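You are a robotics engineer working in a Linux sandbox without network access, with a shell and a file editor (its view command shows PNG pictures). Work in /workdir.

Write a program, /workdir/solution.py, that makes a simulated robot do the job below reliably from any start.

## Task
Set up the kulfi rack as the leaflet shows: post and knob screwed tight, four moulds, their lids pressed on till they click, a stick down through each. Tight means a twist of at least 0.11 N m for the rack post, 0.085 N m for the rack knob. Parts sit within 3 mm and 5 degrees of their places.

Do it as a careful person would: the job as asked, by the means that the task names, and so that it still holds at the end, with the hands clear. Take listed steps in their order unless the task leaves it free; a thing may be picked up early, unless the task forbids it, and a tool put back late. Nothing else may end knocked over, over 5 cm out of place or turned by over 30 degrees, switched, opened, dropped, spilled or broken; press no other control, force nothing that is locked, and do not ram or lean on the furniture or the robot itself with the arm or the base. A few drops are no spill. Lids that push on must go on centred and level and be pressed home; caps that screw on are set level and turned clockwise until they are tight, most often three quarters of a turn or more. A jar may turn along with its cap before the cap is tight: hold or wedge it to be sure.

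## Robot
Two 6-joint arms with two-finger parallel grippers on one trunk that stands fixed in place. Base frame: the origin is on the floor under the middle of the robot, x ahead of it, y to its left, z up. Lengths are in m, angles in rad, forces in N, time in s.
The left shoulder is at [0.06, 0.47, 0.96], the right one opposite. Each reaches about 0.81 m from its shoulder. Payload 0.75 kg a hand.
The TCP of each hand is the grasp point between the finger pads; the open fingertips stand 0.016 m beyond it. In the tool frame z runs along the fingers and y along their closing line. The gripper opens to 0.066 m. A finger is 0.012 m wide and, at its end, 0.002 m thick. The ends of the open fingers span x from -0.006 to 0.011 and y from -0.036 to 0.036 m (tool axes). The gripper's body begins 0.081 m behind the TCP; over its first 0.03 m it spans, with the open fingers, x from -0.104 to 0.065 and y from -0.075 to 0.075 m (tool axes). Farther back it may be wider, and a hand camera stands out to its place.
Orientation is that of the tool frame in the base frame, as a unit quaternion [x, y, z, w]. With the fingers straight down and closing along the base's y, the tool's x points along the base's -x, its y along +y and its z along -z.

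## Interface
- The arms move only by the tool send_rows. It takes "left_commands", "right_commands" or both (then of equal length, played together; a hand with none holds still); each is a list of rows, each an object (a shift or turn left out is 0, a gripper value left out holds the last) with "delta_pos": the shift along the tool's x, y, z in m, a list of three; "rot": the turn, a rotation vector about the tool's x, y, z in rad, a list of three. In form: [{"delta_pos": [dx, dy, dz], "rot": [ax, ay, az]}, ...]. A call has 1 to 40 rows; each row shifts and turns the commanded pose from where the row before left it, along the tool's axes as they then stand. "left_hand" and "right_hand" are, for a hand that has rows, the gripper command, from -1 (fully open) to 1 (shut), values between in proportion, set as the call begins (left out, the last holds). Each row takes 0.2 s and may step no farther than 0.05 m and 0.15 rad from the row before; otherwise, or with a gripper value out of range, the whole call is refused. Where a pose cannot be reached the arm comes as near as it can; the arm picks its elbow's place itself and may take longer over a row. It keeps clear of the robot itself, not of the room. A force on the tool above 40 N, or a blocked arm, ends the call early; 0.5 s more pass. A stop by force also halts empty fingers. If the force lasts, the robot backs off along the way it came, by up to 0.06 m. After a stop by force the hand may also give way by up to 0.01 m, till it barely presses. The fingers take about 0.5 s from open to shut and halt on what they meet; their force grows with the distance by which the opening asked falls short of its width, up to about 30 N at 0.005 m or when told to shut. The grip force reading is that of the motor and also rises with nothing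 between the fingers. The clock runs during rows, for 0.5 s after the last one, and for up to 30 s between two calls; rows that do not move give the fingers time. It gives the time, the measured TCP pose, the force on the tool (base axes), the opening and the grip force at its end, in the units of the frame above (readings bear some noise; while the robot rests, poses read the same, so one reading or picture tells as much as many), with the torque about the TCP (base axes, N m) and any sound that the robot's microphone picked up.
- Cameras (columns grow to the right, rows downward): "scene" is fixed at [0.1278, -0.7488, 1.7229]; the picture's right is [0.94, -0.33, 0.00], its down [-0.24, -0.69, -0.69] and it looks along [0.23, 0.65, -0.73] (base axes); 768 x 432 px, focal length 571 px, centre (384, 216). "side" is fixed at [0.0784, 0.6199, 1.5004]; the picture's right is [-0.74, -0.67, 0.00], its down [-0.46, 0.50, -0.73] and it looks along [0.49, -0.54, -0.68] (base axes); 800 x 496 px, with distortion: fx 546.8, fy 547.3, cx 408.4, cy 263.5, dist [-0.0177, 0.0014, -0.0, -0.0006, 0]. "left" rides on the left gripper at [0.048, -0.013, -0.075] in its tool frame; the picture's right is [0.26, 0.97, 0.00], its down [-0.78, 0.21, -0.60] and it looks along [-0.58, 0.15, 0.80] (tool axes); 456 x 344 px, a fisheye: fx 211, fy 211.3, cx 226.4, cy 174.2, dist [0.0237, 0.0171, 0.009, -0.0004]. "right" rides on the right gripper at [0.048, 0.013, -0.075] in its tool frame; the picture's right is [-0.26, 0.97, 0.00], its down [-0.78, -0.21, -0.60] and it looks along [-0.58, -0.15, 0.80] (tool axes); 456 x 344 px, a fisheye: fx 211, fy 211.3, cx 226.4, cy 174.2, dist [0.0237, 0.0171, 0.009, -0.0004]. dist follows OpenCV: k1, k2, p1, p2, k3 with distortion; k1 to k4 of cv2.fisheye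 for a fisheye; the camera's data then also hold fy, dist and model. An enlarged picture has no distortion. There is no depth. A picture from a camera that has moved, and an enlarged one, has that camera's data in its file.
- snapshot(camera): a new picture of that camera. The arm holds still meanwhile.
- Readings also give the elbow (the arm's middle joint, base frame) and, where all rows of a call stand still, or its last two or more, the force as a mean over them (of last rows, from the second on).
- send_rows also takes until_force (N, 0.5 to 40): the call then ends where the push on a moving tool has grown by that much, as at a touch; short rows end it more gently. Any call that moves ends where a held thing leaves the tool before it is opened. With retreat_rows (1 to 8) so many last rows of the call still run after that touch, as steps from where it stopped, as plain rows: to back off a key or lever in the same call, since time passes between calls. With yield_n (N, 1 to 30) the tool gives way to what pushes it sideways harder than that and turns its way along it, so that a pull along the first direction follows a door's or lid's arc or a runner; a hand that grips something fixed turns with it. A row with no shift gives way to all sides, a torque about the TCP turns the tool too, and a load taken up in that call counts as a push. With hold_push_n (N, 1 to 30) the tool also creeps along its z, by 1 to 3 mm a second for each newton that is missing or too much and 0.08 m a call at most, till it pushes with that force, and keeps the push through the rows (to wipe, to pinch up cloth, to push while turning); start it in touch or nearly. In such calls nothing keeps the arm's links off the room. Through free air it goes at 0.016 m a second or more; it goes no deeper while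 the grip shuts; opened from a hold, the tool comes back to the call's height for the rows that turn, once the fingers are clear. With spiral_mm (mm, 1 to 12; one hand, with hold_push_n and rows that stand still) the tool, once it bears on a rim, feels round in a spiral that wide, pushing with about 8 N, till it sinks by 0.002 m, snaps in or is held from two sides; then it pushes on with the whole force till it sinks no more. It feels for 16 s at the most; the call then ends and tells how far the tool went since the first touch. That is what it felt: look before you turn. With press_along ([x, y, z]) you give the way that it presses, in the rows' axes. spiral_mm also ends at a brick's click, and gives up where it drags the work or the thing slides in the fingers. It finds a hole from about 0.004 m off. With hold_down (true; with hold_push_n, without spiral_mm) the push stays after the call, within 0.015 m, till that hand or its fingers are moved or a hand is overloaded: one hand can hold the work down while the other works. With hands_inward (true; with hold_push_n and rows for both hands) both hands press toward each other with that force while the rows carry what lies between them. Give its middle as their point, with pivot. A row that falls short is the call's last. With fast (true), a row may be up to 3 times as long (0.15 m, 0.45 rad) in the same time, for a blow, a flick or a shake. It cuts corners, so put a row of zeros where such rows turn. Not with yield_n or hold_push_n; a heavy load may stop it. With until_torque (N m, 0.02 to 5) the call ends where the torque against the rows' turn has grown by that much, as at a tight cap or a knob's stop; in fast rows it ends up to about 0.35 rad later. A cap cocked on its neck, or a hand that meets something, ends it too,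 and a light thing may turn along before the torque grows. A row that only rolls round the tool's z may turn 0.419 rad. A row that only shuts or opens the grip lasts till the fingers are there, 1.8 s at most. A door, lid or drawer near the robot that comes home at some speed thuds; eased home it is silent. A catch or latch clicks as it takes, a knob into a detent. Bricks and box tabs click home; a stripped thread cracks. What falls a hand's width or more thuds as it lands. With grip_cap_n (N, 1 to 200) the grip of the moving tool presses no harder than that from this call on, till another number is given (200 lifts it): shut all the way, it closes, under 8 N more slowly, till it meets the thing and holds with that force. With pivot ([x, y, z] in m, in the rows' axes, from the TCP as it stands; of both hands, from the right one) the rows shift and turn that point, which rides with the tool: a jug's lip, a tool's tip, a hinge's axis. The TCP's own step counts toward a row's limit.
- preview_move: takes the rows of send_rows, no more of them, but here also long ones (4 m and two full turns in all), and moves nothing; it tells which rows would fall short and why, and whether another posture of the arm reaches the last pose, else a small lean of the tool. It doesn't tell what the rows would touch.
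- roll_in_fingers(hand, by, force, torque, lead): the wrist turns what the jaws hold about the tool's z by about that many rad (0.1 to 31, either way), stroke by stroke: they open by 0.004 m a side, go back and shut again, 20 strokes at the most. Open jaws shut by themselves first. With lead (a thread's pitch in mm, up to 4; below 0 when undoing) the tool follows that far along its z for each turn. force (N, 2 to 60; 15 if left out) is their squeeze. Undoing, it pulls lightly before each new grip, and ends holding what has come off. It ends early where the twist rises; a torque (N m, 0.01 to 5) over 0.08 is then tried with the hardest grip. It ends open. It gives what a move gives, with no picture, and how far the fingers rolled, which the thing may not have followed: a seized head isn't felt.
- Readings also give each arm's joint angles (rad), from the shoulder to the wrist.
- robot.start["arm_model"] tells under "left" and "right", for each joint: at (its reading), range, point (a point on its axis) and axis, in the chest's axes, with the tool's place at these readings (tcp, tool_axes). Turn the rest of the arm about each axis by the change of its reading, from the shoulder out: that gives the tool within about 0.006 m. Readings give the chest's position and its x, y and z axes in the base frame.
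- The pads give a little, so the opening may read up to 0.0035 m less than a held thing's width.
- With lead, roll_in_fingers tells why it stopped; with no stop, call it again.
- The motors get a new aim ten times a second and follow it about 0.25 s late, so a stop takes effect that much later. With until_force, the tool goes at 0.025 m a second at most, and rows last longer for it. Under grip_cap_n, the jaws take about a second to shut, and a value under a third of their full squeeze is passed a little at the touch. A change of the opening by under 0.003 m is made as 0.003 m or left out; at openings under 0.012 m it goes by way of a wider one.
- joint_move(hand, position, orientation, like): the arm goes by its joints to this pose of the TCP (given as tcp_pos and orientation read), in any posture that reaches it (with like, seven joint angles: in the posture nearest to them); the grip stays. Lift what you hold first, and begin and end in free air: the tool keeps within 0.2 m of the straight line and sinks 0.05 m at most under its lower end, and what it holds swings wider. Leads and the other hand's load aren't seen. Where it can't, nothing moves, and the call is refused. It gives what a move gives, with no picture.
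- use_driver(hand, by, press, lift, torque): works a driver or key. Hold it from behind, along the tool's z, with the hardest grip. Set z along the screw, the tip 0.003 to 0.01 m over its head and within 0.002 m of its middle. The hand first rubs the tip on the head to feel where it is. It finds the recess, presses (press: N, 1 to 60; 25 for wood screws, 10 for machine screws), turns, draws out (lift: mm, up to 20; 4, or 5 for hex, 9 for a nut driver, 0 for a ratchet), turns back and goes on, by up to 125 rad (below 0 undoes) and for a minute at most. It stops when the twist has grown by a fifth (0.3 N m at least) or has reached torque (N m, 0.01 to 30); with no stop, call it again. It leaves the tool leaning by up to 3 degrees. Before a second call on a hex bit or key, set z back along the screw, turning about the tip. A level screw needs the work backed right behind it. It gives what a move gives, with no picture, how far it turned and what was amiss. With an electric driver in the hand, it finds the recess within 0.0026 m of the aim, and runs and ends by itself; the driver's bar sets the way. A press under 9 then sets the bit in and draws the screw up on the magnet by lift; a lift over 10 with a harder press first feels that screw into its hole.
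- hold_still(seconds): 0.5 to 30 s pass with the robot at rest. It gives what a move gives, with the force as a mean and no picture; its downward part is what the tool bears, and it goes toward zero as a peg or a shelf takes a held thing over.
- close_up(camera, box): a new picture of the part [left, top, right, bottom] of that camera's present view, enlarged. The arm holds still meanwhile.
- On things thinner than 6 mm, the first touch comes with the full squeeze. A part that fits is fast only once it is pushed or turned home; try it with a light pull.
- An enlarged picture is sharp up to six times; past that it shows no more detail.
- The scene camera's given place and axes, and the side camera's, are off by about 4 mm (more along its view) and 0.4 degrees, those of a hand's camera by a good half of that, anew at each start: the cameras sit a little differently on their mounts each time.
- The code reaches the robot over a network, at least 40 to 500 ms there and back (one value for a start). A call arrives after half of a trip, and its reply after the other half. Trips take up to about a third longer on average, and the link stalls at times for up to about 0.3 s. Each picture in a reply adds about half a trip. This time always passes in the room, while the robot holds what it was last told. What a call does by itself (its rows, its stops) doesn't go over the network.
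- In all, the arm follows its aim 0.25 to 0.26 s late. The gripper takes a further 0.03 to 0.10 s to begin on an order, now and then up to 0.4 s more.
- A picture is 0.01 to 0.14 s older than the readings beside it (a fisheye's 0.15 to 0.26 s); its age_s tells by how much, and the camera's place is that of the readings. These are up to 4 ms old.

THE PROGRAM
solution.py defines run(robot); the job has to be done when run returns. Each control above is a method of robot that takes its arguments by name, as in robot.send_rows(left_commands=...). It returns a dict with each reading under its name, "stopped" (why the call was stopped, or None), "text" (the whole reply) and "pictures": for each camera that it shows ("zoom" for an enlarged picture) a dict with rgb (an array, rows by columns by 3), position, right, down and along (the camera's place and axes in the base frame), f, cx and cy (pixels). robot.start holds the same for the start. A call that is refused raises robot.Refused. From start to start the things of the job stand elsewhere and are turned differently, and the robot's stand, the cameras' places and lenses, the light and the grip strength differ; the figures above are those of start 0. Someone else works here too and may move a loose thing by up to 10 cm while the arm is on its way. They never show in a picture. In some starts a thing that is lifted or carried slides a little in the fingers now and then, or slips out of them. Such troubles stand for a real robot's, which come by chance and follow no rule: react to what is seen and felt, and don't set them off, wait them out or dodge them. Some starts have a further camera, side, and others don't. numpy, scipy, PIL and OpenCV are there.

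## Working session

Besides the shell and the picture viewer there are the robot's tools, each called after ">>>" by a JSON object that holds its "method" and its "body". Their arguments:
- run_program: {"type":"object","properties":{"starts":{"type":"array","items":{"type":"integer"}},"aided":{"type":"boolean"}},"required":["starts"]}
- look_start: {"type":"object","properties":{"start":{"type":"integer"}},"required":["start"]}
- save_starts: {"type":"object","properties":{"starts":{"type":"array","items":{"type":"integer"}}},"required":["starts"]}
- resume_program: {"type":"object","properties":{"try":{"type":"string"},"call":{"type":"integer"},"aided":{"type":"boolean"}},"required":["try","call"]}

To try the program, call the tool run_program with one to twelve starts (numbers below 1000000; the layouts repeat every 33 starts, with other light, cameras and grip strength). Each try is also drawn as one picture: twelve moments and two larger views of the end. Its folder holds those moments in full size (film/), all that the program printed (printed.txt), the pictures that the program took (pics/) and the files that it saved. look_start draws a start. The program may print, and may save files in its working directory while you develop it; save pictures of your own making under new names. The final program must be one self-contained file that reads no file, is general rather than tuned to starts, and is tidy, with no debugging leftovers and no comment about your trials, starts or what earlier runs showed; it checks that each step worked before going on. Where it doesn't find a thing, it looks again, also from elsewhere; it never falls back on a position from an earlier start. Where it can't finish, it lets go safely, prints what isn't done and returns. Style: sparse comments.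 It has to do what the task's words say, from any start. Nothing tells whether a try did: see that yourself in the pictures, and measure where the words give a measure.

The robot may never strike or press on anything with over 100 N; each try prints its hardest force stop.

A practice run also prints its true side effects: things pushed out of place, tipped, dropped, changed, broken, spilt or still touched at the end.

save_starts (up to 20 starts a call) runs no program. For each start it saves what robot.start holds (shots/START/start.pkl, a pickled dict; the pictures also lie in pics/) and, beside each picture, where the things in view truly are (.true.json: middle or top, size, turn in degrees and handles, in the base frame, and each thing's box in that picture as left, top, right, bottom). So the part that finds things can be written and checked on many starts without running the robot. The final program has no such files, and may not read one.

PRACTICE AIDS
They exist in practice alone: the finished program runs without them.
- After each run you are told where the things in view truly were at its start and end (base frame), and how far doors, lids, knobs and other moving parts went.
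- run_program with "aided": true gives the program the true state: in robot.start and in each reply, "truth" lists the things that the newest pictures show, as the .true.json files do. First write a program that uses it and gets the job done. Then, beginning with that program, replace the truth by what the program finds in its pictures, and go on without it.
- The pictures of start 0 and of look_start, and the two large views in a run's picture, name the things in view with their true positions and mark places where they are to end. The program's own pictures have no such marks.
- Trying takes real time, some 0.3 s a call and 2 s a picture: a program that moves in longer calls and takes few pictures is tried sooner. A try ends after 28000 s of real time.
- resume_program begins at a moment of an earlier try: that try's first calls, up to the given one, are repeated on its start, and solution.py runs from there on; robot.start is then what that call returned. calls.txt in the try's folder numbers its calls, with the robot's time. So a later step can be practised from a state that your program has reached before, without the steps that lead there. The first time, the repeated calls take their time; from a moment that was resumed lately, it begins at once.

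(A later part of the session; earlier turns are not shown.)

```bash
cd /workdir; wc -l dev/*.py; ls runs | tail -20
```

```text
   261 dev/arm.py
    29 dev/bundle.py
    54 dev/core0.py
    49 dev/dbg.py
    32 dev/devlog.py
    12 dev/drops.py
    16 dev/e1.py
    23 dev/e2.py
    29 dev/e3.py
    21 dev/e4.py
    35 dev/e5.py
    22 dev/e6.py
     9 dev/e7.py
    44 dev/e8.py
     6 dev/ed.py
     9 dev/f1.py
    69 dev/f2.py
     8 dev/fr.py
    20 dev/g1.py
     9 dev/g2.py
    10 dev/g3.py
    52 dev/geo.py
    52 dev/gym.py
     5 dev/head.py
  1131 dev/job.py
    12 dev/k1.py
    23 dev/k2.py
    11 dev/k3.py
    16 dev/lint.py
    12 dev/m.py
    51 dev/mdl.py
   120 dev/mock.py
    15 dev/mont.py
    47 dev/off.py
    62 dev/plan.py
    13 dev/plot.py
    21 dev/r1.py
     8 dev/r2.py
    16 dev/s1.py
    21 dev/s2.py
    18 dev/slides.py
    32 dev/slips.py
    26 dev/st.py
     1 dev/stop.py
    12 dev/summ.py
    12 dev/t1.py
    28 dev/t2.py
    10 dev/t3.py
    16 dev/t4.py
    13 dev/t5.py
    15 dev/t6.py
    30 dev/t7.py
    14 dev/t8.py
    20 dev/t9.py
    13 dev/top.py
    11 dev/v1.py
   489 dev/vis.py
    27 dev/z1.py
    33 dev/z2.py
  3275 total
027_start1018
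027_start1020
027_start995
027_start996
028_start1
028_start13
028_start16
028_start62
029_start1023
029_start1025
029_start1026
029_start1027
029_start1030
029_start1032
029_start1033
029_start1035
029_start1036
029_start1038
029_start1043
029_start1046
```

```bash
cd /workdir; cat dev/job.py
```

```text
# ---------------------------------------------------------------- the parts

def flat(shift, turn=.002):
    """The spread of a thing that stays on its support."""
    return np.diag([shift, shift, .0003, .002, .002, turn])


def loose(shift, turn):
    return np.diag([shift] * 3 + [turn] * 3)


def pivoting(shifts, axes, pivot):
    """The spread of a thing that shifts along some columns, and turns about others at a pivot away from its origin."""
    return np.block([[shifts, np.cross(pivot, axes.T).T], [0 * axes, axes]])


def bearing(a, b):
    return np.degrees(np.arctan2(b[1] - a[1], b[0] - a[0]))


def apart(a, b):
    return np.hypot(a[0] - b[0], a[1] - b[1])


def turns(step, end=360):
    return [Pose(R=about(2, a)) for a in np.radians(np.arange(0, end, step))]


def lowered(pose, board):
    """The pose set down on the board or, beside it, on the table."""
    at = board.inv @ pose.p
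    return pose.shifted(-Z * (at[2] + .012 * (abs(at[:2]) > BOARD_HALF).any()))


FALLEN = np.diag([.002, .002, .0005, .012, .012, .03])


class Part(Body):
    """A round part with its axis along z.

    It is gripped at height, where it is width thick, depth beyond the TCP, with the hand leaning by one of tilts.
    Its foot goes in by entry till it sits at level over the rack's base; it may be let go drops above that.
    Lying about, it is looked for at middle over the board, and its axis leans by about one of leans.
    """
    foot, drops, entry, doubt = np.zeros(3), (0,), 0, flat(.002)

    def __init__(self, pose=None):
        super().__init__(type(self).__name__.lower(), self.pieces, pose or Pose())
        self.lost, self.hole, self.turned = pose is None, None, 0

    @property
    def opening(self):
        return min(self.width + (.012 if self.doubt is FALLEN else .02), .06)

    @property
    def upright(self):
        return self.pose.z[2] > .85

    def approaches(self):
        """The tilts to try; a negative one has the hand rolled half round."""
        return self.tilts if self.upright else [*range(self.tilts[0], 116, 10), -90]

    def grasps(self, tilt):
        R = pointing(0, tilt)
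        return [turn @ Pose(Z * self.height - R @ [.0025, 0, self.depth], R) for turn in turns(15)]

    def rest(self, lean):
        """Its pose on a flat top, with its axis leaning toward x by so many degrees."""
        R = about(1, np.radians(lean))
        P = self.at(Pose(R=R)).points
        return Pose([-(P[:, 0].min() + P[:, 0].max()) / 2 * bool(lean), 0, -P[:, 2].min()], R)

    def stances(self, board):
        """The upright poses that it can have at its place."""
        return [lowered(self.pose, board)]

    def tumbles(self, base):
        """The poses that it can have fallen into on a base."""
        step = lambda lean: 180 if self.leans[0] else 45 if lean % 180 else 360
        return [base @ turn @ self.rest(lean) for lean in self.leans for turn in turns(step(lean))]

    def in_line(self, pose, eye):
        """A trial (pose, spread) with that pose's height and turn, in which an eye sees the part's middle where it is now."""
        now, then = self.points.mean(0), self.at(pose).points.mean(0)
        way = unit(eye - now)
        shifts = .003 * np.eye(3) + .008 * np.outer(way, way) + .003 * np.outer(pose.z, pose.z)
        axes = .1 * np.eye(3) - .06 * np.outer(way, way) * bool(self.leans[0])
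        return pose.shifted(now + way * (then - now)[2] / way[2] - then), pivoting(shifts, axes, then - pose.p)


class Post(Part):
    pieces, height, width, depth, tilts, leans = POST, .087, .022, .003, range(30, 80, 10), (86, 72, 104, 0)
    level, entry, middle, catch, thread = PLATE, .0083, .01, .0038, 25


class Knob(Part):
    pieces, height, width, depth, tilts, leans = KNOB, .02, .036, .008, range(10, 70, 10), (0, 62, 90, 165)
    level, entry, middle, catch, thread = PLATE + .1, .009, .02, .0026, 38


class Mould(Part):
    pieces, height, width, depth, tilts, leans = MOULD, .0135, .0438, .008, range(70, 120, 5), (78, 62, 94)
    level, entry, middle, foot, drops = PLATE, .0828, .018, -Z * .0828, (.004, .012, .02, .03)

    def approaches(self):
        return [*self.tilts, -90]


class Lid(Part):
    """It is gripped by its boss or, overturned, by its rim."""
    pieces, depth, tilts, leans = LID, .008, range(0, 75, 5), (0, 180, 155, 25, 90)
    level, entry, middle, overturned = PLATE + .0036, .0108, .011, False
    height = property(lambda self: .005 if self.overturned else .018)
    width = property(lambda self: .0506 if self.overturned else .0146)

    def approaches(self):
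        return self.tilts if not self.overturned else (135, -140, 155, -160) if self.pose.z[2] < -.7 else (120, 90, 60, -90)

    def grasps(self, tilt):
        if self.overturned:
            return super().grasps(tilt)
        R = pointing(0, tilt)
        at = Z * (.0148 - (R @ [.0084, 0, .016])[2]) - (R @ [.0035, 0, .0135]) * [1, 1, 0]
        return [turn @ Pose(at, R) for turn in turns(15)]

    def stances(self, board):
        """Across the board's edge a lid tips over till its rim is on the table."""
        at = (board.inv @ self.pose @ (Z * self.middle)) * [1, 1, 0]
        axis = np.argmax(abs(at[:2]) - BOARD_HALF)
        out, over = np.eye(3)[axis] * np.sign(at[axis]), abs(at[axis]) - BOARD_HALF[axis]
        found = [Pose(at - Z * .012 * (over > .02))] * int(over < .006 or over > .024)
        if -.003 < over < .032:
            tilt = np.arcsin(.012 / (.0253 + max(over - .004, 0)))
            R = rot(np.cross(Z, out) * tilt)
            found.append(Pose(at - out * over + R @ out * (over - self.middle * np.sin(tilt)) / np.cos(tilt), R))
        return [board @ pose for pose in found]


class Stick(Part):
    pieces, height, width, depth, tilts, leans = STICK, .123, .005, .008, range(10, 70, 10), (90, 74, 106)
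    level, entry, middle, doubt = PLATE - .0786, .1045, .0025, np.diag([.002, .002, .0005, .04, .04, .001])

    def approaches(self):
        return self.tilts if self.upright else (20, 30, 40, 50, -60, -75, -90)

    def reversed(self):
        return self.pose @ Pose(Z * .135, about(0, np.pi))

    def stances(self, board):
        """In the post's block a stick leans to some side."""
        hole = board @ STORES['post'][0]
        return [hole @ turn @ Pose(-X * .0045, about(1, .29)) for turn in turns(20)] + [hole]


class Rack(Body):
    height = PLATE

    def __init__(self):
        super().__init__('rack', RACK)
        self.lost = True


# ---------------------------------------------------------------- seeing and going

class Cell:
    """The two arms and what they know of the bench."""

    def __init__(self, robot):
        self.robot = robot
        self.arms = self.left, self.right = Arm(robot, 'left'), Arm(robot, 'right')
        self.board, self.rack = Body('board', BOARD), Rack()
        self.table, self.blocks, self.cradles, backdrop = (Body(name, pieces, carrier=self.board) for name, pieces in (
            ('table', TABLE), ('blocks', BLOCKS), ('cradles', CRADLES), ('backdrop', BACKDROP)))
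        self.fixed = [self.board, self.blocks, self.table, self.cradles, backdrop, Body('stand', STAND)]
        self.parts = [kind() for kind in [Post, Knob] + [Mould, Lid, Stick] * 4]
        self.sight, self.decoys, self.gone = None, [], None

    def other(self, arm):
        return self.right if arm is self.left else self.left

    def things(self, but=()):
        absent = lambda body: body is not None and (body.lost or body is self.gone)
        return [b for b in self.fixed + [self.rack] + self.parts if not (b in but or absent(b) or absent(b.carrier))]

    def unused(self, kind):
        return [part for part in self.parts if isinstance(part, kind) and part.carrier is None]

    def placed(self, kind):
        return [part for part in self.parts if isinstance(part, kind) and part.carrier is self.rack]

    def open_holes(self, kind):
        """The places in the rack that are ready for a part of that kind."""
        under = {Knob: Post, Lid: Mould, Stick: Lid}.get(kind)
        ready = [part.hole for part in self.placed(under)] if under else [(0, 0)] if kind is Post else HOLES
        return [hole for hole in ready if hole not in [part.hole for part in self.placed(kind)]]

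    def seat(self, kind, hole):
        return self.rack.pose @ Pose([*hole, kind.level])

    def room(self, but=(), floor=()):
        return Room(self.things(but), [self.board, self.table, self.cradles, *floor])

    def look(self, arm, free=None, only=None, focus=None):
        """Corrects the arm, and the free bodies, by a picture; a focus (point, radius) enlarges it."""
        view, free, other = arm.picture(focus), free or {}, self.other(arm)
        pose, H = arm.camera()
        camera, tool = Body('camera', [], pose), arm.pose
        arm.tool.ride(camera)
        hands = other.bodies(other.pose, other.opening) + [Body('fingers', fingers(arm.opening), carrier=arm.tool)]
        traced = only or [self.board, self.blocks, self.rack] + [b for b in self.parts if b.carrier in (None, self.rack)]
        fit = Fit([(view, camera, self.things() + hands)], {camera: np.linalg.cholesky(H @ arm.cov @ H.T), **free}, traced + list(free))
        self.sight = Sight(view, camera.pose, [b.at(b.pose) for b in hands + [arm.part, other.part] if b])
        arm.tool.carrier, arm.tool.local = None, tool
        if fit.weight.sum() > .2 * len(fit.weight):
            arm.learn(H, pose.twist_to(camera.pose), fit.covariance(camera))
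        sighted(arm, fit, pose, free)  #D
        return fit

    def calibrate(self, arm):
        """Finds how the camera sits on the hand, from the fingertips."""
        view, pose, H = arm.picture(), arm.eye(arm.state), np.eye(len(arm.state))[10:16]
        camera, tips = Body('camera', [], pose), Body('tips', fingers(arm.opening)[:2])
        bodies = [tips, Body('knuckles', fingers(arm.opening)[2:])]
        fit = Fit([(view, camera, bodies)], {camera: np.linalg.cholesky(H @ arm.cov @ H.T)}, [tips])
        arm.learn(H, pose.twist_to(camera.pose), fit.covariance(camera))
        log('mount', arm.state[10:16] * 1000, fit.seen(tips))  #D

    def go(self, arm, goal, opening=None, then=(), rank=2):
        """Travels through free air, sending the other arm home if it is in the way there or at the poses that follow."""
        other, width = self.other(arm), max(opening or 0, arm.opening)
        if rank and self.crowds(other, other.pose, [b for pose in (goal, *then) for b in arm.bodies(pose, width)]):
            self.park(other, rank - 1)
        way = lambda: route(arm, goal, self.things([arm.part]) + other.bodies(other.pose, other.opening), width)
        path = way() or (rank and self.park(other, rank - 1) and way())
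        if not path:
            raise Trouble(f'the {arm.name} arm has no free way')
        errors = np.linspace(arm.angles - arm.joints(arm.pose)[0], arm.joints(arm.as_read(goal))[0] - path[-1], len(path) + 1)
        arm.clear = 0
        arm.follow(path + errors[1:], still=2, opening=opening)
        log('  go miss', (arm.pose.twist_to(goal) * 1000).round(), 'q', path[-1].round(2))  #D
        arm.clear = goal.p[2]

    def crowds(self, arm, pose, bodies):
        return bool(bodies) and Obstacles(bodies).gap(arm.bodies(pose, WIDEST), .03, .025) < .025

    def park(self, arm, rank=2):
        side = np.sign(arm.shoulder[1])
        home = Pose([.3, side * .42, 1.04], pointing(-side * 10, 10))
        if np.linalg.norm(arm.pose.p - home.p) > .03:
            self.go(arm, home, rank=rank)
            return True

    def watch(self, arm, points, tilts, fars, but=(), keep=(), extra=lambda pose: 0, wide=45):
        """Places the arm where it sees the points and is clear of the bodies in keep, and looks; tells whether it could."""
        middle, bodies = points.mean(0), self.things(but) + list(keep)
        poses = [Pose(middle - R[:, 2] * far, R) for far in fars for tilt in tilts
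                 for R in (pointing(bearing(arm.shoulder, middle) + k, tilt) for k in range(-wide, wide + 1, 15))]
        here = arm.pose

        def cost(pose):
            if arm.strain(pose) > 6 or self.crowds(arm, pose, list(keep)):
                return np.inf
            seen = Sight(arm.lens, pose @ arm.mount, [Body('fingers', fingers(WIDEST), pose)]).find(points, bodies)[0]
            return 10 * (1 - len(seen) / len(points)) + extra(pose) + 2 * (pose is not here)

        pose = self.room([arm.part]).best(arm, poses + [here], WIDEST, (0, -.01), cost)[0]
        log('watch', arm.name, bool(pose), pose is here)  #D
        if pose and pose is not here:
            self.go(arm, pose, None if arm.part else WIDEST)
        return pose and self.look(arm)

    def refine(self, body, trials, sights, enough=1, flaw=None):
        """Gives the body the pose, out of rough (pose, spread) trials, that the sights bear out best; returns that share."""
        found, body.lost = [], False
        for body.pose, spread in trials:
            shots = [(sight.view, Body('camera', [], sight.camera),
                      self.things() + [other for other in sight.hands if other.pieces is not body.pieces]) for sight in sights]
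            fit = Fit(shots, {**{camera: loose(.0005, .001) for _, camera, _ in shots}, body: spread}, [body])
            found.append((fit.seen(body) - (flaw(body, sights) if flaw else 0), body.pose))
            if found[-1][0] > enough:
                break
        share, body.pose = max(found, key=lambda trial: trial[0])
        log('  refine', len(sights), body.name, body.pose, [round(float(f[0]), 2) for f in found], *([flaw(body, sights), body.like] if flaw else []))  #D
        return share

    def find_board(self):
        for attempt in range(3):
            pictures = self.robot.snapshot(camera='scene')['pictures'] if attempt else self.robot.start['pictures']
            sights = [Sight(view, view.read, []) for view in (View(pictures[n]) for n in ('scene', 'side') if n in pictures)]
            chart = Chart(sights, [], Pose(Z * BOARD_TOP), (.05, .85), (-.8, .7), .005)
            score, rough = chart.best(self.board, [Pose(R=about(2, a)) for a in np.arange(-.3, .31, .03)], [0], rim=.03)[0]
            if score > .35:
                found = []
                for sight in sights:
                    self.refine(self.board, [(rough, np.diag([.01, .01, 1e-5, 1e-5, 1e-5, .02]))], [sight])
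                    found.append(self.board.pose)
                self.board.pose = found[0].toward(found[-1], .5)
                return
            for arm in self.arms:
                arm.move(Pose(arm.shoulder + [.2, 0, .12 + .05 * attempt], pointing(0, 10)), step=.02)
        raise Trouble('the board is not to be seen')

    def haunts(self, part, sights, least, fallen):
        """Groups of trials for a lost part, each with the doubt that it leaves: in its store, on the bench or the rack, at a seat."""
        kind, board, rest = type(part), self.board.pose, part.rest(part.leans[0])
        yield from (([(board @ store, kind.doubt)], kind.doubt) for store in STORES.get(part.name, []))
< truncated lines 307-833 >
... skew) for skew in (-50, 0, 50)] * (part.name != 'lid')
        best = [(0, self.board.pose @ STORES['post'][0])] * (isinstance(part, (Post, Stick)) and not self.block_taken())
        for lean, skew in ways:
            found, rest = [], part.rest(lean)
            for p in grid[::1 + 2 * bool(lean)]:
                body = part.at(Pose(p, about(2, np.radians(bearing(arm.shoulder, p) + skew))) @ rest)
                on_board = (np.abs(self.board.pose.inv @ body.points)[:, :2] < BOARD_HALF).all()
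                free = on_board and self.clearance(body, spot) > .02 and others.gap([body], .05, .008)
                if free > .008:
                    found.append((reach(p) + beyond(-free, -.05, .025) + 4 * bool(lean), body.pose))
            best += sorted(found, key=lambda pair: pair[0])[:3 if lean else 6]
        return best

    def block_taken(self):
        hole = self.board.pose @ STORES['post'][0]
        return any(part.upright and apart(part.pose.p, hole.p) < .015 for part in self.unused((Post, Stick)))

    def bring_rack(self):
        """Slides the rack to the work spot, by the web between two holes."""
        arm, rack = self.right, self.rack
        self.search()
        if not (self.left.part or self.right.part):
            self.spot = self.choose_spot([min(self.unused(Mould), key=lambda mould: mould.pose.p[1])])
        self.make_room(self.spot, .012)
        if apart(self.spot, rack.pose.p) < .01:
            return
        grasps = [turn @ Pose([-.038, 0, PLATE + .006], pointing(0, tilt)) for turn in turns(90) for tilt in range(0, 50, 10)]
        shift = (self.spot - rack.pose.p) * [1, 1, 0]
        pose = self.room([rack]).best(arm, [rack.pose @ grasp for grasp in grasps], .058,
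                                      extra=lambda pose: 5 * pose.z[2] + arm.strain(pose.shifted(shift)))[0]
        if not pose:
            raise Trouble('the rack is out of reach')
        grasp = rack.pose.inv @ pose
        self.go(arm, pose.shifted(Z * .05), .058, [pose, pose.shifted(shift)])
        self.check_rack(self.look(arm, {rack: flat(.003, .02)}))
        self.review()
        arm.settle((rack.pose @ grasp).shifted(Z * .022), .0015, .003)
        self.look(arm)
        arm.move(rack.pose @ grasp)
        arm.grip(0)
        if not .028 < arm.opening < .039:
            raise Trouble('the fingers missed the rack')
        with self.dragging(arm):
            arm.move(arm.pose.shifted((self.spot - rack.pose.p) * [1, 1, 0] + Z * .002), step=.005, free=False)
        arm.grip(.058)
        arm.move(arm.pose.shifted(Z * .05), step=.006, still=2)
        self.check_rack(self.look(arm, {rack: flat(.005, .06)}))
        if apart(self.spot, rack.pose.p) > .02:
            raise Trouble('the rack did not come along')

    def below(self, kind, hole):
        """What a part of that kind is put on."""
        parts = [part for part in self.parts if part.hole == hole and part.carrier is self.rack]
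        return {Knob: parts, Stick: [part for part in parts if isinstance(part, Lid)]}.get(kind) or parts + [self.rack]

    def fetch(self, kind):
        """Takes a part of that kind in hand, after turning the rack if need be; returns the arm and the hole to fill."""
        self.set_right()
        if any(arm.part and not isinstance(arm.part, kind) for arm in self.arms):
            self.put_aside([], self.spot)
            self.set_right()
        self.uncover(self.unused(kind), 3 if kind is Lid else 10)
        for may_turn in kind not in (Post, Knob) and not self.right.part, False, False:
            self.set_right()
            holes = self.open_holes(kind)
            hands = self.choices([part for part in self.unused(kind) if part.hole] or self.unused(kind))
            if not hands:
                if may_turn:
                    self.spot = self.choose_spot(self.unused(kind))
                    self.spin(30, .15)
                for part in self.unused(kind):
                    part.lost = part.doubt is FALLEN
                raise Trouble(f'no way to take a {kind.__name__.lower()}')
            easiest = min(hands, key=lambda hand: hand[2][0][0])
            ways = []
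            for (arm, part, holds), hole in product(hands, holes):
                way = (easiest[2][0][0] + 3 if may_turn else np.inf,)
                for cost, grasp in holds:
                    if cost < way[0]:
                        cost += self.berth(arm, part, grasp, self.seat(kind, hole), self.below(kind, hole), way[0] - cost)[1]
                        way = (cost, arm, part, grasp, hole) if cost < way[0] else way
                ways += [way] * (len(way) > 1)
            log('plan', kind.__name__, easiest[0].name, easiest[2][0][0], [(round(float(w[0]), 1), w[1].name[0]) for w in ways])  #D
            if ways:
                far = lambda way: apart(self.seat(kind, way[4]).p, way[1].shoulder)
                _, arm, part, grasp, hole = min(ways, key=lambda way: way[0] - 30 * far(way) * may_turn)
                if not arm.part:
                    self.pick(arm, part, grasp)
                return arm, hole
            if not may_turn or kind is Lid and easiest[2][0][0] > 1 and len(easiest[2]) < 5:
                self.put_aside([easiest[1]], self.spot)
            else:
                self.offer(easiest[0], holes)
        raise Trouble(f'no way to bring a {kind.__name__.lower()} to its place')

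    def offer(self, arm, holes):
        """Turns the rack till these holes face the arm."""
        def aside(turn):
            at = self.rack.pose
            angles = [bearing(at.p, at @ [*hole, 0]) - turn - bearing(at.p, arm.shoulder) for hole in holes]
            return sorted(abs((a + 180) % 360 - 180) for a in angles)[:2][-1] + turn / 50

        self.spin(min(range(15, 266, 5), key=aside))

    def spin(self, degrees, slide=.005):
        """Turns the rack by its knob, always the way that tightens, and slides it up to so far toward the work spot."""
        angle, knob, hand = np.radians(degrees), self.parts[1], self.right
        back = lambda: unit((self.spot - self.rack.pose.p) * [1, 1, 0]) * min(apart(self.spot, self.rack.pose.p), slide)
        log('## spin', degrees, back() * 1000)  #D
        if not self.left.part:
            self.make_room(self.rack.pose.p + back(), .006)
        self.straddle(knob)
        hand.roll(-angle / 2 - hand.angles[5])
        hand.grip(0)
        raised, way = hand.pose.shifted(Z * .007), back()
        with self.dragging(hand):
            hand.move(raised, raised.shifted(way), free=False)
            hand.roll(angle, .15)
        hand.grip(knob.opening)
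        self.leave_rack(.2)

    def release(self, arm, hole, watched, height=0.):
        """Lets the held part go at its seat, or that far above it, and looks whether it sits there; if not, it counts as lost."""
        part, arm.part.hole = arm.part, hole
        seat = lambda: self.seat(type(part), hole).shifted(Z * height)
        self.let_go(arm, self.rack, seat())
        free = {self.rack: flat(.001, .01), part: np.diag([.001, .001, .003, .03, .03, .001])}
        fit = self.look(self.other(arm) if watched else arm, free, focus=(seat() @ (part.foot + Z * (part.entry + .01)), .06))
        off, share = seat().inv @ part.pose, fit.seen(part)
        log('left at', off, share)  #D
        if not isinstance(part, Lid) and (share < .2 or abs(off.p[2]) > .004 or off.z[2] < np.cos(.12)):
            part.ride(None)
            part.lost = True
            raise Trouble(f'the {part.name} does not sit right')
        part.pose = seat()

    def set_on(self, kind):
        """Stands the post or the knob on its stud."""
        arm, hole = self.fetch(kind)
        part, under = arm.part, self.below(kind, hole)
        mouth, point = self.hover(arm, self.seat(kind, hole), under, .0008)
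        self.enter(arm, mouth, part.catch, under, point)
        part.turned = 0
        self.release(arm, hole, point is not None, kind.entry - kind.catch)

    def screw(self, part):
        """Turns the post or the knob down, till it is so tight that the rack turns along under the hand's push."""
        arm = self.right
        self.search()
        if apart(self.rack.pose.p, self.spot) > .04:
            self.bring_rack()
        if part.carrier is not self.rack:
            self.set_on(type(part))
        self.make_room(self.rack.pose.p, .006)
        self.straddle(part)
        arm.roll(-2.4 - arm.angles[5])
        tight = False
        while not tight and part.turned < part.thread + 14:
            for i, angle in enumerate([4.8] if part.turned + 6 < part.thread else [1.2] * 4):
                part.turned += arm.roll(angle, .4, .00016, .0015 * (i == 0), None if i else 0)
                log('  turned', part.turned, arm.twist, arm.opening * 1000)  #D
                if not arm.holds(part):
                    part.ride(None)
                    part.lost = True
                    raise Trouble(f'the {part.name} is not on its stud')
                if arm.twist > .13:
                    twist = arm.twist if arm.twist > .28 else self.tighten(arm)
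                    tight = twist > .21
                    break
            arm.send([arm.aim @ Pose(-Z * .0015)] * (1 + 4 * tight), part.opening if tight else None)
            if not tight:
                arm.roll(-2.4 - arm.angles[5], opening=part.opening - .008)
        part.local = Pose(Z * (part.level + (part.entry - part.catch) * (part.turned < .7 * part.thread)))
        self.leave_rack(.8)
        if not tight or part.turned < .7 * part.thread:
            part.turned = 0
            raise Trouble(f'the {part.name} did not screw down')
        print(f'{part.name}: tight at {twist:.2f} N m')

    def tighten(self, arm):
        """Pushes harder, which holds the rack better, till the twist is well over what is asked; returns the twist."""
        pushed = 0
        for push in 0, .003, .003, .004:
            if arm.angles[5] < 2.65:
                arm.roll(.25, .1, press=push)
                pushed += push
                log('  twist', arm.twist)  #D
                if not .09 <= arm.twist <= .21:
                    break
        twist = arm.twist
        arm.send([arm.aim @ Pose(-Z * pushed)])
        return twist

    def put_mould(self):
        arm, hole = self.fetch(Mould)
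        part, seat = arm.part, self.seat(Mould, hole)
        mouth = self.hover(arm, seat, [self.rack], .004, False)[0]
        for depth in .016, .045:
            arm.move(self.aim(arm, mouth - Z * depth), free=False)
            self.measure(arm, [self.rack], None, .001, .02)
            if (part.pose @ part.foot)[2] > mouth[2] - depth + .01:
                raise Trouble('the mould did not go in')
        arm.move(self.aim(arm, seat @ part.foot + Z * part.drop), step=.003, free=False)
        log('foot', part.drop, (part.pose.p - seat.p) * 1000, part.pose.z)  #D
        self.release(arm, hole, False)

    def put_lid(self):
        arm, hole = self.fetch(Lid)
        seat, under = self.seat(Lid, hole), self.below(Lid, hole)
        mouth, point = self.hover(arm, seat, under, .001)
        arm.clicked = False
        try:
            self.enter(arm, mouth, .006, under, point)
            self.press_home(arm, self.aim(arm, seat.p))
        except Trouble:
            if not arm.clicked:
                raise
            arm.sync()
            arm.move(self.aim(arm, seat.p), free=False)
        self.release(arm, hole, point is not None)

    def press_home(self, arm, pose):
        """Presses harder and harder till there is a click, then a little more, and eases off."""
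        for newtons in 12, 22, 27, 32, 36:
            arm.press(pose, newtons)
            if arm.clicked:
                log('snap', newtons, (arm.pose.p - pose.p) * 1000)  #D
                arm.press(pose, newtons + 3)
                arm.press(arm.pose, -1.5)
                return
        raise Trouble('the lid did not click')

    def put_stick(self):
        arm, hole = self.fetch(Stick)
        part, seat, under = arm.part, self.seat(Stick, hole), self.below(Stick, hole)
        mouth, point = self.hover(arm, seat, under, .0012)
        self.enter(arm, mouth, .012, under, point)
        arm.move(self.aim(arm, seat.p + Z * .008), free=False)
        for beyond_seat in .003, .008, .014:
            arm.move(self.aim(arm, seat.p - Z * beyond_seat), step=.002, free=False)
            log('foot', (part.pose.p - seat.p) * 1000, part.pose.z)  #D
            if part.pose.p[2] < seat.p[2] + .0015:
                break
        if part.pose.p[2] > seat.p[2] + .006:
            raise Trouble('the stick did not go down')
        self.release(arm, hole, point is not None)

    def fill(self, kind, count):
        """Sees to it that so many parts of a kind are in the rack."""
        self.search()
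        if len(self.placed(kind)) < count:
            {Mould: self.put_mould, Lid: self.put_lid, Stick: self.put_stick}[kind]()

    def recover(self):
        """Brings the hands back into free air, with what they still hold."""
        for arm in self.arms:
            arm.sync()
            if arm.part and not arm.holds(arm.part):
                arm.part.ride(None)
                arm.part.lost, arm.part = True, None
            if not arm.part and arm.squeeze > 5:
                arm.grip(min(arm.opening + .02, WIDEST))
            if arm.pose.p[2] < arm.clear - .005:
                arm.move(arm.pose.shifted(Z * (arm.clear - arm.pose.p[2])), step=.005, free=False)

    def attempt(self, name, step, tries=10):
        """Tries a step again and again, saying what goes wrong; tells whether it worked."""
        for _ in range(tries):
            try:
                self.recover()
                step()
                return True
            except Exception as trouble:
                print(f'{name}: {trouble}')
                log('TROUBLE', trouble, *[traceback.format_exc()] * (not isinstance(trouble, Trouble)))  #D
        return False

    def stand_down(self):
        for arm in self.arms:
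            if arm.part:
                self.put_down(arm, arm.part.origin)
        for arm in self.arms:
            self.park(arm)

    def run(self):
        post, knob = self.parts[:2]
        steps = [('finding the parts', self.survey), ('bringing the rack within reach', self.bring_rack),
                 ('post', partial(self.screw, post)), ('knob', partial(self.screw, knob))]
        steps += [(f'{kind.__name__.lower()} {n}', partial(self.fill, kind, n))
                  for kind in (Mould, Lid, Stick) for n in range(1, 5)]
        while steps and self.attempt(*steps[0]):
            steps.pop(0)
            mark(self, steps[0][0] if steps else 'all')  #D
        self.attempt('clearing the hands', self.stand_down, 4)
        print('Not done: ' + ', '.join(name for name, _ in steps) if steps else 'The kulfi rack is set up.')


def run(robot):
    Job(robot).run()
```

```bash
cd /workdir; sed -n 303,570p dev/job.py
```

```text
    def haunts(self, part, sights, least, fallen):
        """Groups of trials for a lost part, each with the doubt that it leaves: in its store, on the bench or the rack, at a seat."""
        kind, board, rest = type(part), self.board.pose, part.rest(part.leans[0])
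        yield from (([(board @ store, kind.doubt)], kind.doubt) for store in STORES.get(part.name, []))
        if kind is Stick:
            yield [(pose, kind.doubt) for pose in part.stances(board)], kind.doubt
        tops = [(board, (-.2, .195 if part.pieces[0].stuff == STEEL else .225), (-.52, .48))]
        if fallen and not self.rack.lost:
            tops.append((self.rack.pose.shifted(Z * PLATE), (-.075, .075), (-.075, .075)))
        for top, xs, ys in tops:
            rests = [turn @ rest for turn in turns(7.5 if part.leans[0] else 360)]
            for score, part.pose in Chart(sights, self.things(), top, xs, ys).best(part, rests, [part.middle], 3):
                log('  found', part.name, score, part.pose)  #D
                base = lowered(part.pose @ rest.inv, top)
                if score > least and not part.leans[0]:
                    yield [(pose, flat(.003)) for pose in part.stances(top)], kind.doubt
                if score > least and fallen:
                    yield [part.in_line(pose, sights[0].camera.p) for pose in part.tumbles(base)], FALLEN
        for hole in self.open_holes(kind) if fallen and not self.rack.lost else ():
            yield [(self.seat(kind, hole), loose(.003, .08))], FALLEN

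    def flaw(self, part, sights):
        """What speaks against a part's pose: wrong colours there and, with two sights, that it floats or has sunk in."""
        others, P = self.things([part]), part.pose @ (part.at(Pose()).points[::5] * [.4, .4, 1])
        like = [sight.view.likeness(uv, part.pieces[0].stuff).sum() / (.7 * len(uv) + .3 * len(P))
                for sight in sights for uv in sight.find(P, others)[1:]]
        gap = max(Obstacles(others).gap([part]), -Obstacles([self.board, self.table]).gap([part]))
        part.like = like  #D
        return .4 * (.6 - np.mean(like)) + (25 if sights[1:] else 3) * max(gap - .002, 0)

    def clearest(self, body, sights):
        P = body.points[::9]
        return max(sights, key=lambda sight: len(sight.find(P, self.things([body]))[0]) / np.linalg.norm(sight.camera.p - P[0]))

    def second_sight(self, arm, body, first, sights):
        """A sight of a lost body from another side than the first, out of these or a new one."""
        P, axis = body.points[::9], body.pose.z * (abs(body.pose.z[2]) < .7)
        side = lambda eye: unit((eye - P.mean(0)) @ (np.eye(3) - np.outer(axis, axis)))
        alike = lambda eye: side(eye) @ side(first.camera.p)
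        for sight in sights:
            if alike(sight.camera.p) < .92 and len(sight.find(P, self.things())[0]) > .7 * len(P):
                return sight
        if self.watch(arm, P, (0, 20, 40), (.1, .16), extra=lambda pose: beyond(alike(pose @ arm.mount.p), .82, .06), wide=75):
            sights.append(self.sight)
            return self.sight

    def locate(self, body, sights, least=.4, arm=None):
        """Looks in the sights for a thing that is lost. Given an arm to look from a second side, the thing may have fallen over."""
        before, best, more = body.pose, (.38, None, None), []
        alike = [other.pose @ (Z * other.height) for other in self.things() if other.name == body.name]
        new = lambda pose: all(np.linalg.norm(pose @ (Z * body.height) - p) > .015 for p in alike)
        if body is self.rack:
            chart = Chart(sights, self.things(), self.board.pose, (-.18, .18), (-.43, .43))
            nearest = lambda pose: max((pose @ turn for turn in turns(90)), key=lambda pose: np.trace(pose.R @ before.R.T))
            groups = [([(nearest(pose), flat(.006, .08))], None)
                      for score, pose in chart.best(body, turns(7.5, 90), [.003, PLATE - .001], 2) if score > .2]
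        else:
            groups = self.haunts(body, sights, least, bool(arm))
        for trials, doubt in groups:
            if not new(trials[0][0]):
                continue
            first = self.clearest(body.at(trials[0][0]), sights)
            flaw = self.flaw if arm and body is not self.rack else None
            share, body.lost = self.refine(body, trials, [first], .65, flaw), True
            second = arm and share > .3 and self.second_sight(arm, body, first, more)
            if second:
                share, body.lost = self.refine(body, trials, [first, second], .8, flaw), True
            share -= .1 * sum(Obstacles([body]).gap([decoy], .01) < .01 for decoy in self.decoys if decoy.name == body.name)
            if share > best[0] and new(body.pose):
                best = share, body.pose, doubt
            if best[0] > (.75 if second and doubt is not FALLEN else .58 if second else .55):
                break
        body.pose, body.doubt, body.lost = best[1] or before, best[2], not best[1]
        if isinstance(body, Part) and not body.lost:
            self.take_stock(body, before)

    def take_stock(self, part, before):
        """Notes whether a part that was found stands at a seat; a mould or a stick may be home there."""
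        if isinstance(part, Stick) and not part.upright and apart(part.reversed().p, before.p) < apart(part.pose.p, before.p):
            part.pose = part.reversed()
        part.hole, part.overturned = None, not part.upright
        for hole in self.open_holes(type(part)):
            seat = self.seat(type(part), hole)
            if part.upright and apart(seat.p, part.pose.p) < .02 and part.pose.p[2] > seat.p[2] - .01:
                part.hole = hole
                if isinstance(part, (Mould, Stick)) and part.pose.p[2] < seat.p[2] + .003 and part.pose.z[2] > np.cos(.12):
                    part.pose = seat
                    part.ride(self.rack)

    def search(self, least=0):
        """Looks over the bench, from least places and more, till all that is lost has been found."""
        lost = lambda: [body for body in [self.rack] + self.parts if body.lost]
        places = [(.02, -.3), (0, .3), (.1, -.1), (.1, .15), (.14, -.3), (-.12, -.05), (.14, .33), (-.1, -.35), (-.1, .35), (.17, 0)]
        if lost() and not least:
            last = np.clip((self.board.pose.inv @ lost()[0].pose.p)[:2], -BOARD_HALF, BOARD_HALF)
            places = sorted(places + [last], key=lambda place: apart(place, last))
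        sights = []
        for u, v in places:
            if len(sights) >= least and not lost():
                return
            points = self.board.pose @ [(u + i, v + j, .01) for i in (-.07, 0, .07) for j in (-.08, 0, .08)]
            arm = min(self.arms, key=lambda arm: apart(arm.shoulder, points[4]) + .15 * bool(arm.part))
            if len(sights) >= least and apart(self.other(arm).pose.p, points[4]) < .25:
                self.park(self.other(arm))
            if not self.watch(arm, points, (0, 15, 30), (.22, .28) if sights or least else (.14, .2)):
                continue
            if len(sights) < min(least, 2):
                self.calibrate(arm)
                self.look(arm)
            if not sights:
                fallen = [part.pose.p for part in self.unused(Mould) if part.lost]
                for part in self.unused(Mould):
                    part.lost = any(apart(part.pose.p, p) < .1 for p in fallen)
            sights.append(self.sight)
            for part in self.unused((Post, Mould, Stick)) if len(sights) == least else ():
                part.lost = self.refine(part, [(part.pose, part.doubt)], [self.clearest(part, sights)]) < .22
            for body in lost() if len(sights) == least else ():
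                self.locate(body, sights)
            for body in lost() if len(sights) > least else ():
                self.locate(body, sights[-1:], .3, arm)
        if lost():
            raise Trouble(f'a {lost()[0].name} is not to be found')

    def review(self):
        """Checks in the last sight that the lids and the knob still lie where they did."""
        sight, moved = self.sight, None
        for kind in Lid, Knob:
            parts = [part for part in self.unused(kind) if not part.lost]
            for part in parts:
                i, uv = sight.find(part.pose @ ring(kind.middle, .01)[0], self.things([part]), .5)
                if len(i) > 30 and sum(sight.view.likeness(uv, stuff).mean() for stuff in (GREEN, WOOD)) > .7:
                    part.lost = True
            if parts and not any(part.lost for part in parts):
                chart = Chart([sight], self.things(), self.board.pose, (-.17, .17), (-.42, .42), .004, .5)
                score, stray = chart.best(parts[0], [Pose()], [kind.middle])[0]
                for part in parts if score > .7 else ():
                    part.lost = .03 < apart(part.pose.p, stray.p) < .13
            for part, before in [(part, part.pose) for part in parts if part.lost]:
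                log('MOVED', part.name, part.pose)  #D
                self.locate(part, [sight], .5)
                moved = part if part.lost or apart(part.pose.p, before.p) > .008 else moved
        if moved:
            raise Trouble(f'a {moved.name} has moved')

    def check_rack(self, fit):
        if fit.belies(self.rack, .3):
            self.rack.lost = True
            raise Trouble('the rack is not where it was')


# ---------------------------------------------------------------- handling

class Hands(Cell):
    """Taking, carrying and putting."""

    def grounded(self, part, pose):
        """The hand's pose; fingertips that come down to what the part lies on are set to just touch it."""
        grip = part.pose @ (Z * part.height)
        floor = grip[2] - cast([self.board, self.table, self.rack], grip + Z * .01, -Z[None])[0][0] + .01
        over = (pose @ [(x, y * (part.opening / 2 + .002), .016) for x in (-.0014, .0084) for y in (-1, 1)])[:, 2].min() - floor
        return pose.shifted(-Z * (over + .0012)) if over < .003 else pose

    def holds(self, arm, parts):
        """The part that is easiest to take, and the ways to do so as (cost, pose of the hand in the part's frame)."""
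        def best(part, tilts, limit=np.inf):
            room = self.room([part], [self.rack] * (part.hole is not None or int(part.pose.p[2] > BOARD_TOP + .08)))
            poses = [part.pose @ grasp for tilt in tilts for grasp in part.grasps(tilt)]
            if not part.upright:
                poses = [self.grounded(part, pose) for pose in poses if pose.z[2] < 0]
                poses = [pose for pose in poses if (pose.inv @ part.pose @ (Z * part.height))[2] < .0145]
            return room.best(arm, poses, part.opening, (0, .02, .05), lambda pose: abs(pose.z @ part.pose.z + 1) * 1.5, limit)

        part, limit = parts[0], np.inf
        for other in parts if parts[1:] else ():
            cost = best(other, other.approaches(), limit)[1]
            if cost < limit:
                part, limit = other, cost
        found = [best(part, [tilt], limit + 6) for tilt in part.approaches()]
        return part, sorted(((cost, part.pose.inv @ pose) for pose, cost in found if pose), key=lambda pair: pair[0])

    def berth(self, arm, part, grasp, seat, under=(), limit=np.inf):
        """The best pose of the hand for letting the part go at a seat, or else on the bench, and its cost."""
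        poses = [seat.shifted(Z * drop) @ turn @ grasp for drop in (part.drops if under else (0, .005)) for turn in turns(15)]
        rise = lambda pose: 50 * (pose @ grasp.inv.p - seat.p)[2]
        return self.room([part], under).best(arm, poses, part.opening - .006, np.linspace(0, part.entry + .03, 3), rise, limit)

    def pick(self, arm, part, grasp):
        def at(height):
            return (part.pose @ grasp if part.upright else self.grounded(part, part.pose @ grasp)).lifted(height)

        def check(share):
            if share < .25 or np.abs(before.twist_to(part.pose) * [10, 10, 10, 1, 1, 0]).max() > .15:
                part.lost = share < .4 or part.doubt is FALLEN
                self.decoys += [part.at(before)] * (part.doubt is FALLEN)
                raise Trouble(f'the {part.name} is not where it was')

        before = part.pose
        self.go(arm, at(.05), part.opening, [at(0)])
        share = self.look(arm, {part: part.doubt + flat(.002)}).seen(part)
        if isinstance(part, Lid) and part.doubt is not FALLEN and part.pose.p[2] < BOARD_TOP + .02:
            share = self.refine(part, [(pose, flat(.002)) for pose in part.stances(self.board.pose)], [self.sight])
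        self.review()
        check(share)
        arm.move(at(.02))
        check(self.look(arm, {part: part.doubt / 2}).seen(part))
        arm.move(at(.005))
        arm.settle(at(0), .0012, .0015)
        log('at grasp', at(0).twist_to(arm.pose) * 1000)  #D
        if np.linalg.norm(arm.pose.p - at(0).p) < .005:
            arm.grip(0)
        if not arm.holds(part):
            arm.shunned.append(arm.pose)
            part.lost = True
            self.decoys += [part.at(part.pose)] * (part.doubt is FALLEN)
            raise Trouble(f'the fingers missed the {part.name}')
        arm.part, part.cov, part.origin, part.doubt = part, loose(.001, .01) ** 2, part.pose, type(part).doubt
        part.ride(arm.tool)
        arm.clear, part.hole = arm.pose.p[2] + max(.06, (part.hole is not None) * part.entry + .02), None
        arm.move(arm.pose.shifted(Z * (arm.clear - arm.pose.p[2])), step=.006)
        hook(self, arm)  #D
        self.measure(arm, slide=.002, pivot=.05)

    def slipping(self, arm, pose, slide, pivot):
        """The spread of the held part at a pose: it may slide between the pads and pivot about their closing line."""
        return pivoting(arm.pose.R * [1, .5, 1] * slide, arm.pose.R * [.6, 1, .6] * pivot, pose.z * arm.part.height)

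    def measure(self, arm, anchors=None, point=None, slide=.0005, pivot=.004):
        """Finds the held part, which may have slid and pivoted by so much or more; given a point, the other hand looks there too."""
        part, before = arm.part, arm.part.local
        A = self.slipping(arm, part.pose, slide, pivot)
        fit = self.look(arm, {part: np.linalg.cholesky(part.cov + A @ A.T)}, anchors)
        if fit.belies(part, .5):
            fitted, grip = part.local, before @ (Z * part.height)
            poses = [arm.pose @ Pose(grip, about(1, a)) @ Pose(-grip) @ before for a in sorted(np.arange(-1.5, 1.6, .25), key=abs)]
            share = self.refine(part, [(pose, self.slipping(arm, pose, .004, .12)) for pose in poses], [self.sight], .62)
            if share > max(fit.seen(part) + .05, .35):
                fit = self.look(arm, {part: self.slipping(arm, part.pose, .0015, .025)}, anchors)
            else:
                part.local = fitted
        depth = np.r_[unit(part.pose.p - fit.camera.pose.p), 0, 0, 0] * .002
        part.cov = fit.covariance(part) + np.outer(depth, depth) + loose(.0003, .003) ** 2
        if part.local.z @ before.z < np.cos(.2):
            raise Trouble(f'the {part.name} has turned in the fingers')
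        if point is not None:
            self.cross_check(arm, anchors, point)
        return fit

    def cross_check(self, arm, anchors, point):
        """Finds the held part near a point with the other hand's camera, searching wider if it isn't where it is thought to be."""
        part, watcher = arm.part, self.other(arm)
        fit = self.look(watcher, {part: np.linalg.cholesky(part.cov)}, anchors, (point, .035))
        if fit.belies(part, .42):
            fitted = part.local
            if self.refine(part, [(part.pose, self.slipping(arm, part.pose, .003, .04))], [self.sight]) > fit.seen(part) + .1:
                fit = self.look(watcher, {part: self.slipping(arm, part.pose, .003, .01)}, anchors, (point, .035))
            else:
                part.local = fitted
        part.cov = fit.covariance(part)

    def aim(self, arm, foot):
        """The hand's pose with the held part's foot at a point, righting the part if it leans."""
        part = arm.part
        if (part.carried @ part.local.z)[2] < np.cos(.025):
            part.carried = swing(part.carried @ part.local.z, Z) @ part.carried
        return Pose(foot - part.carried @ (part.local @ part.foot), part.carried)

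    def let_go(self, arm, carrier, pose, opening=None):
        part, arm.part = arm.part, None
```

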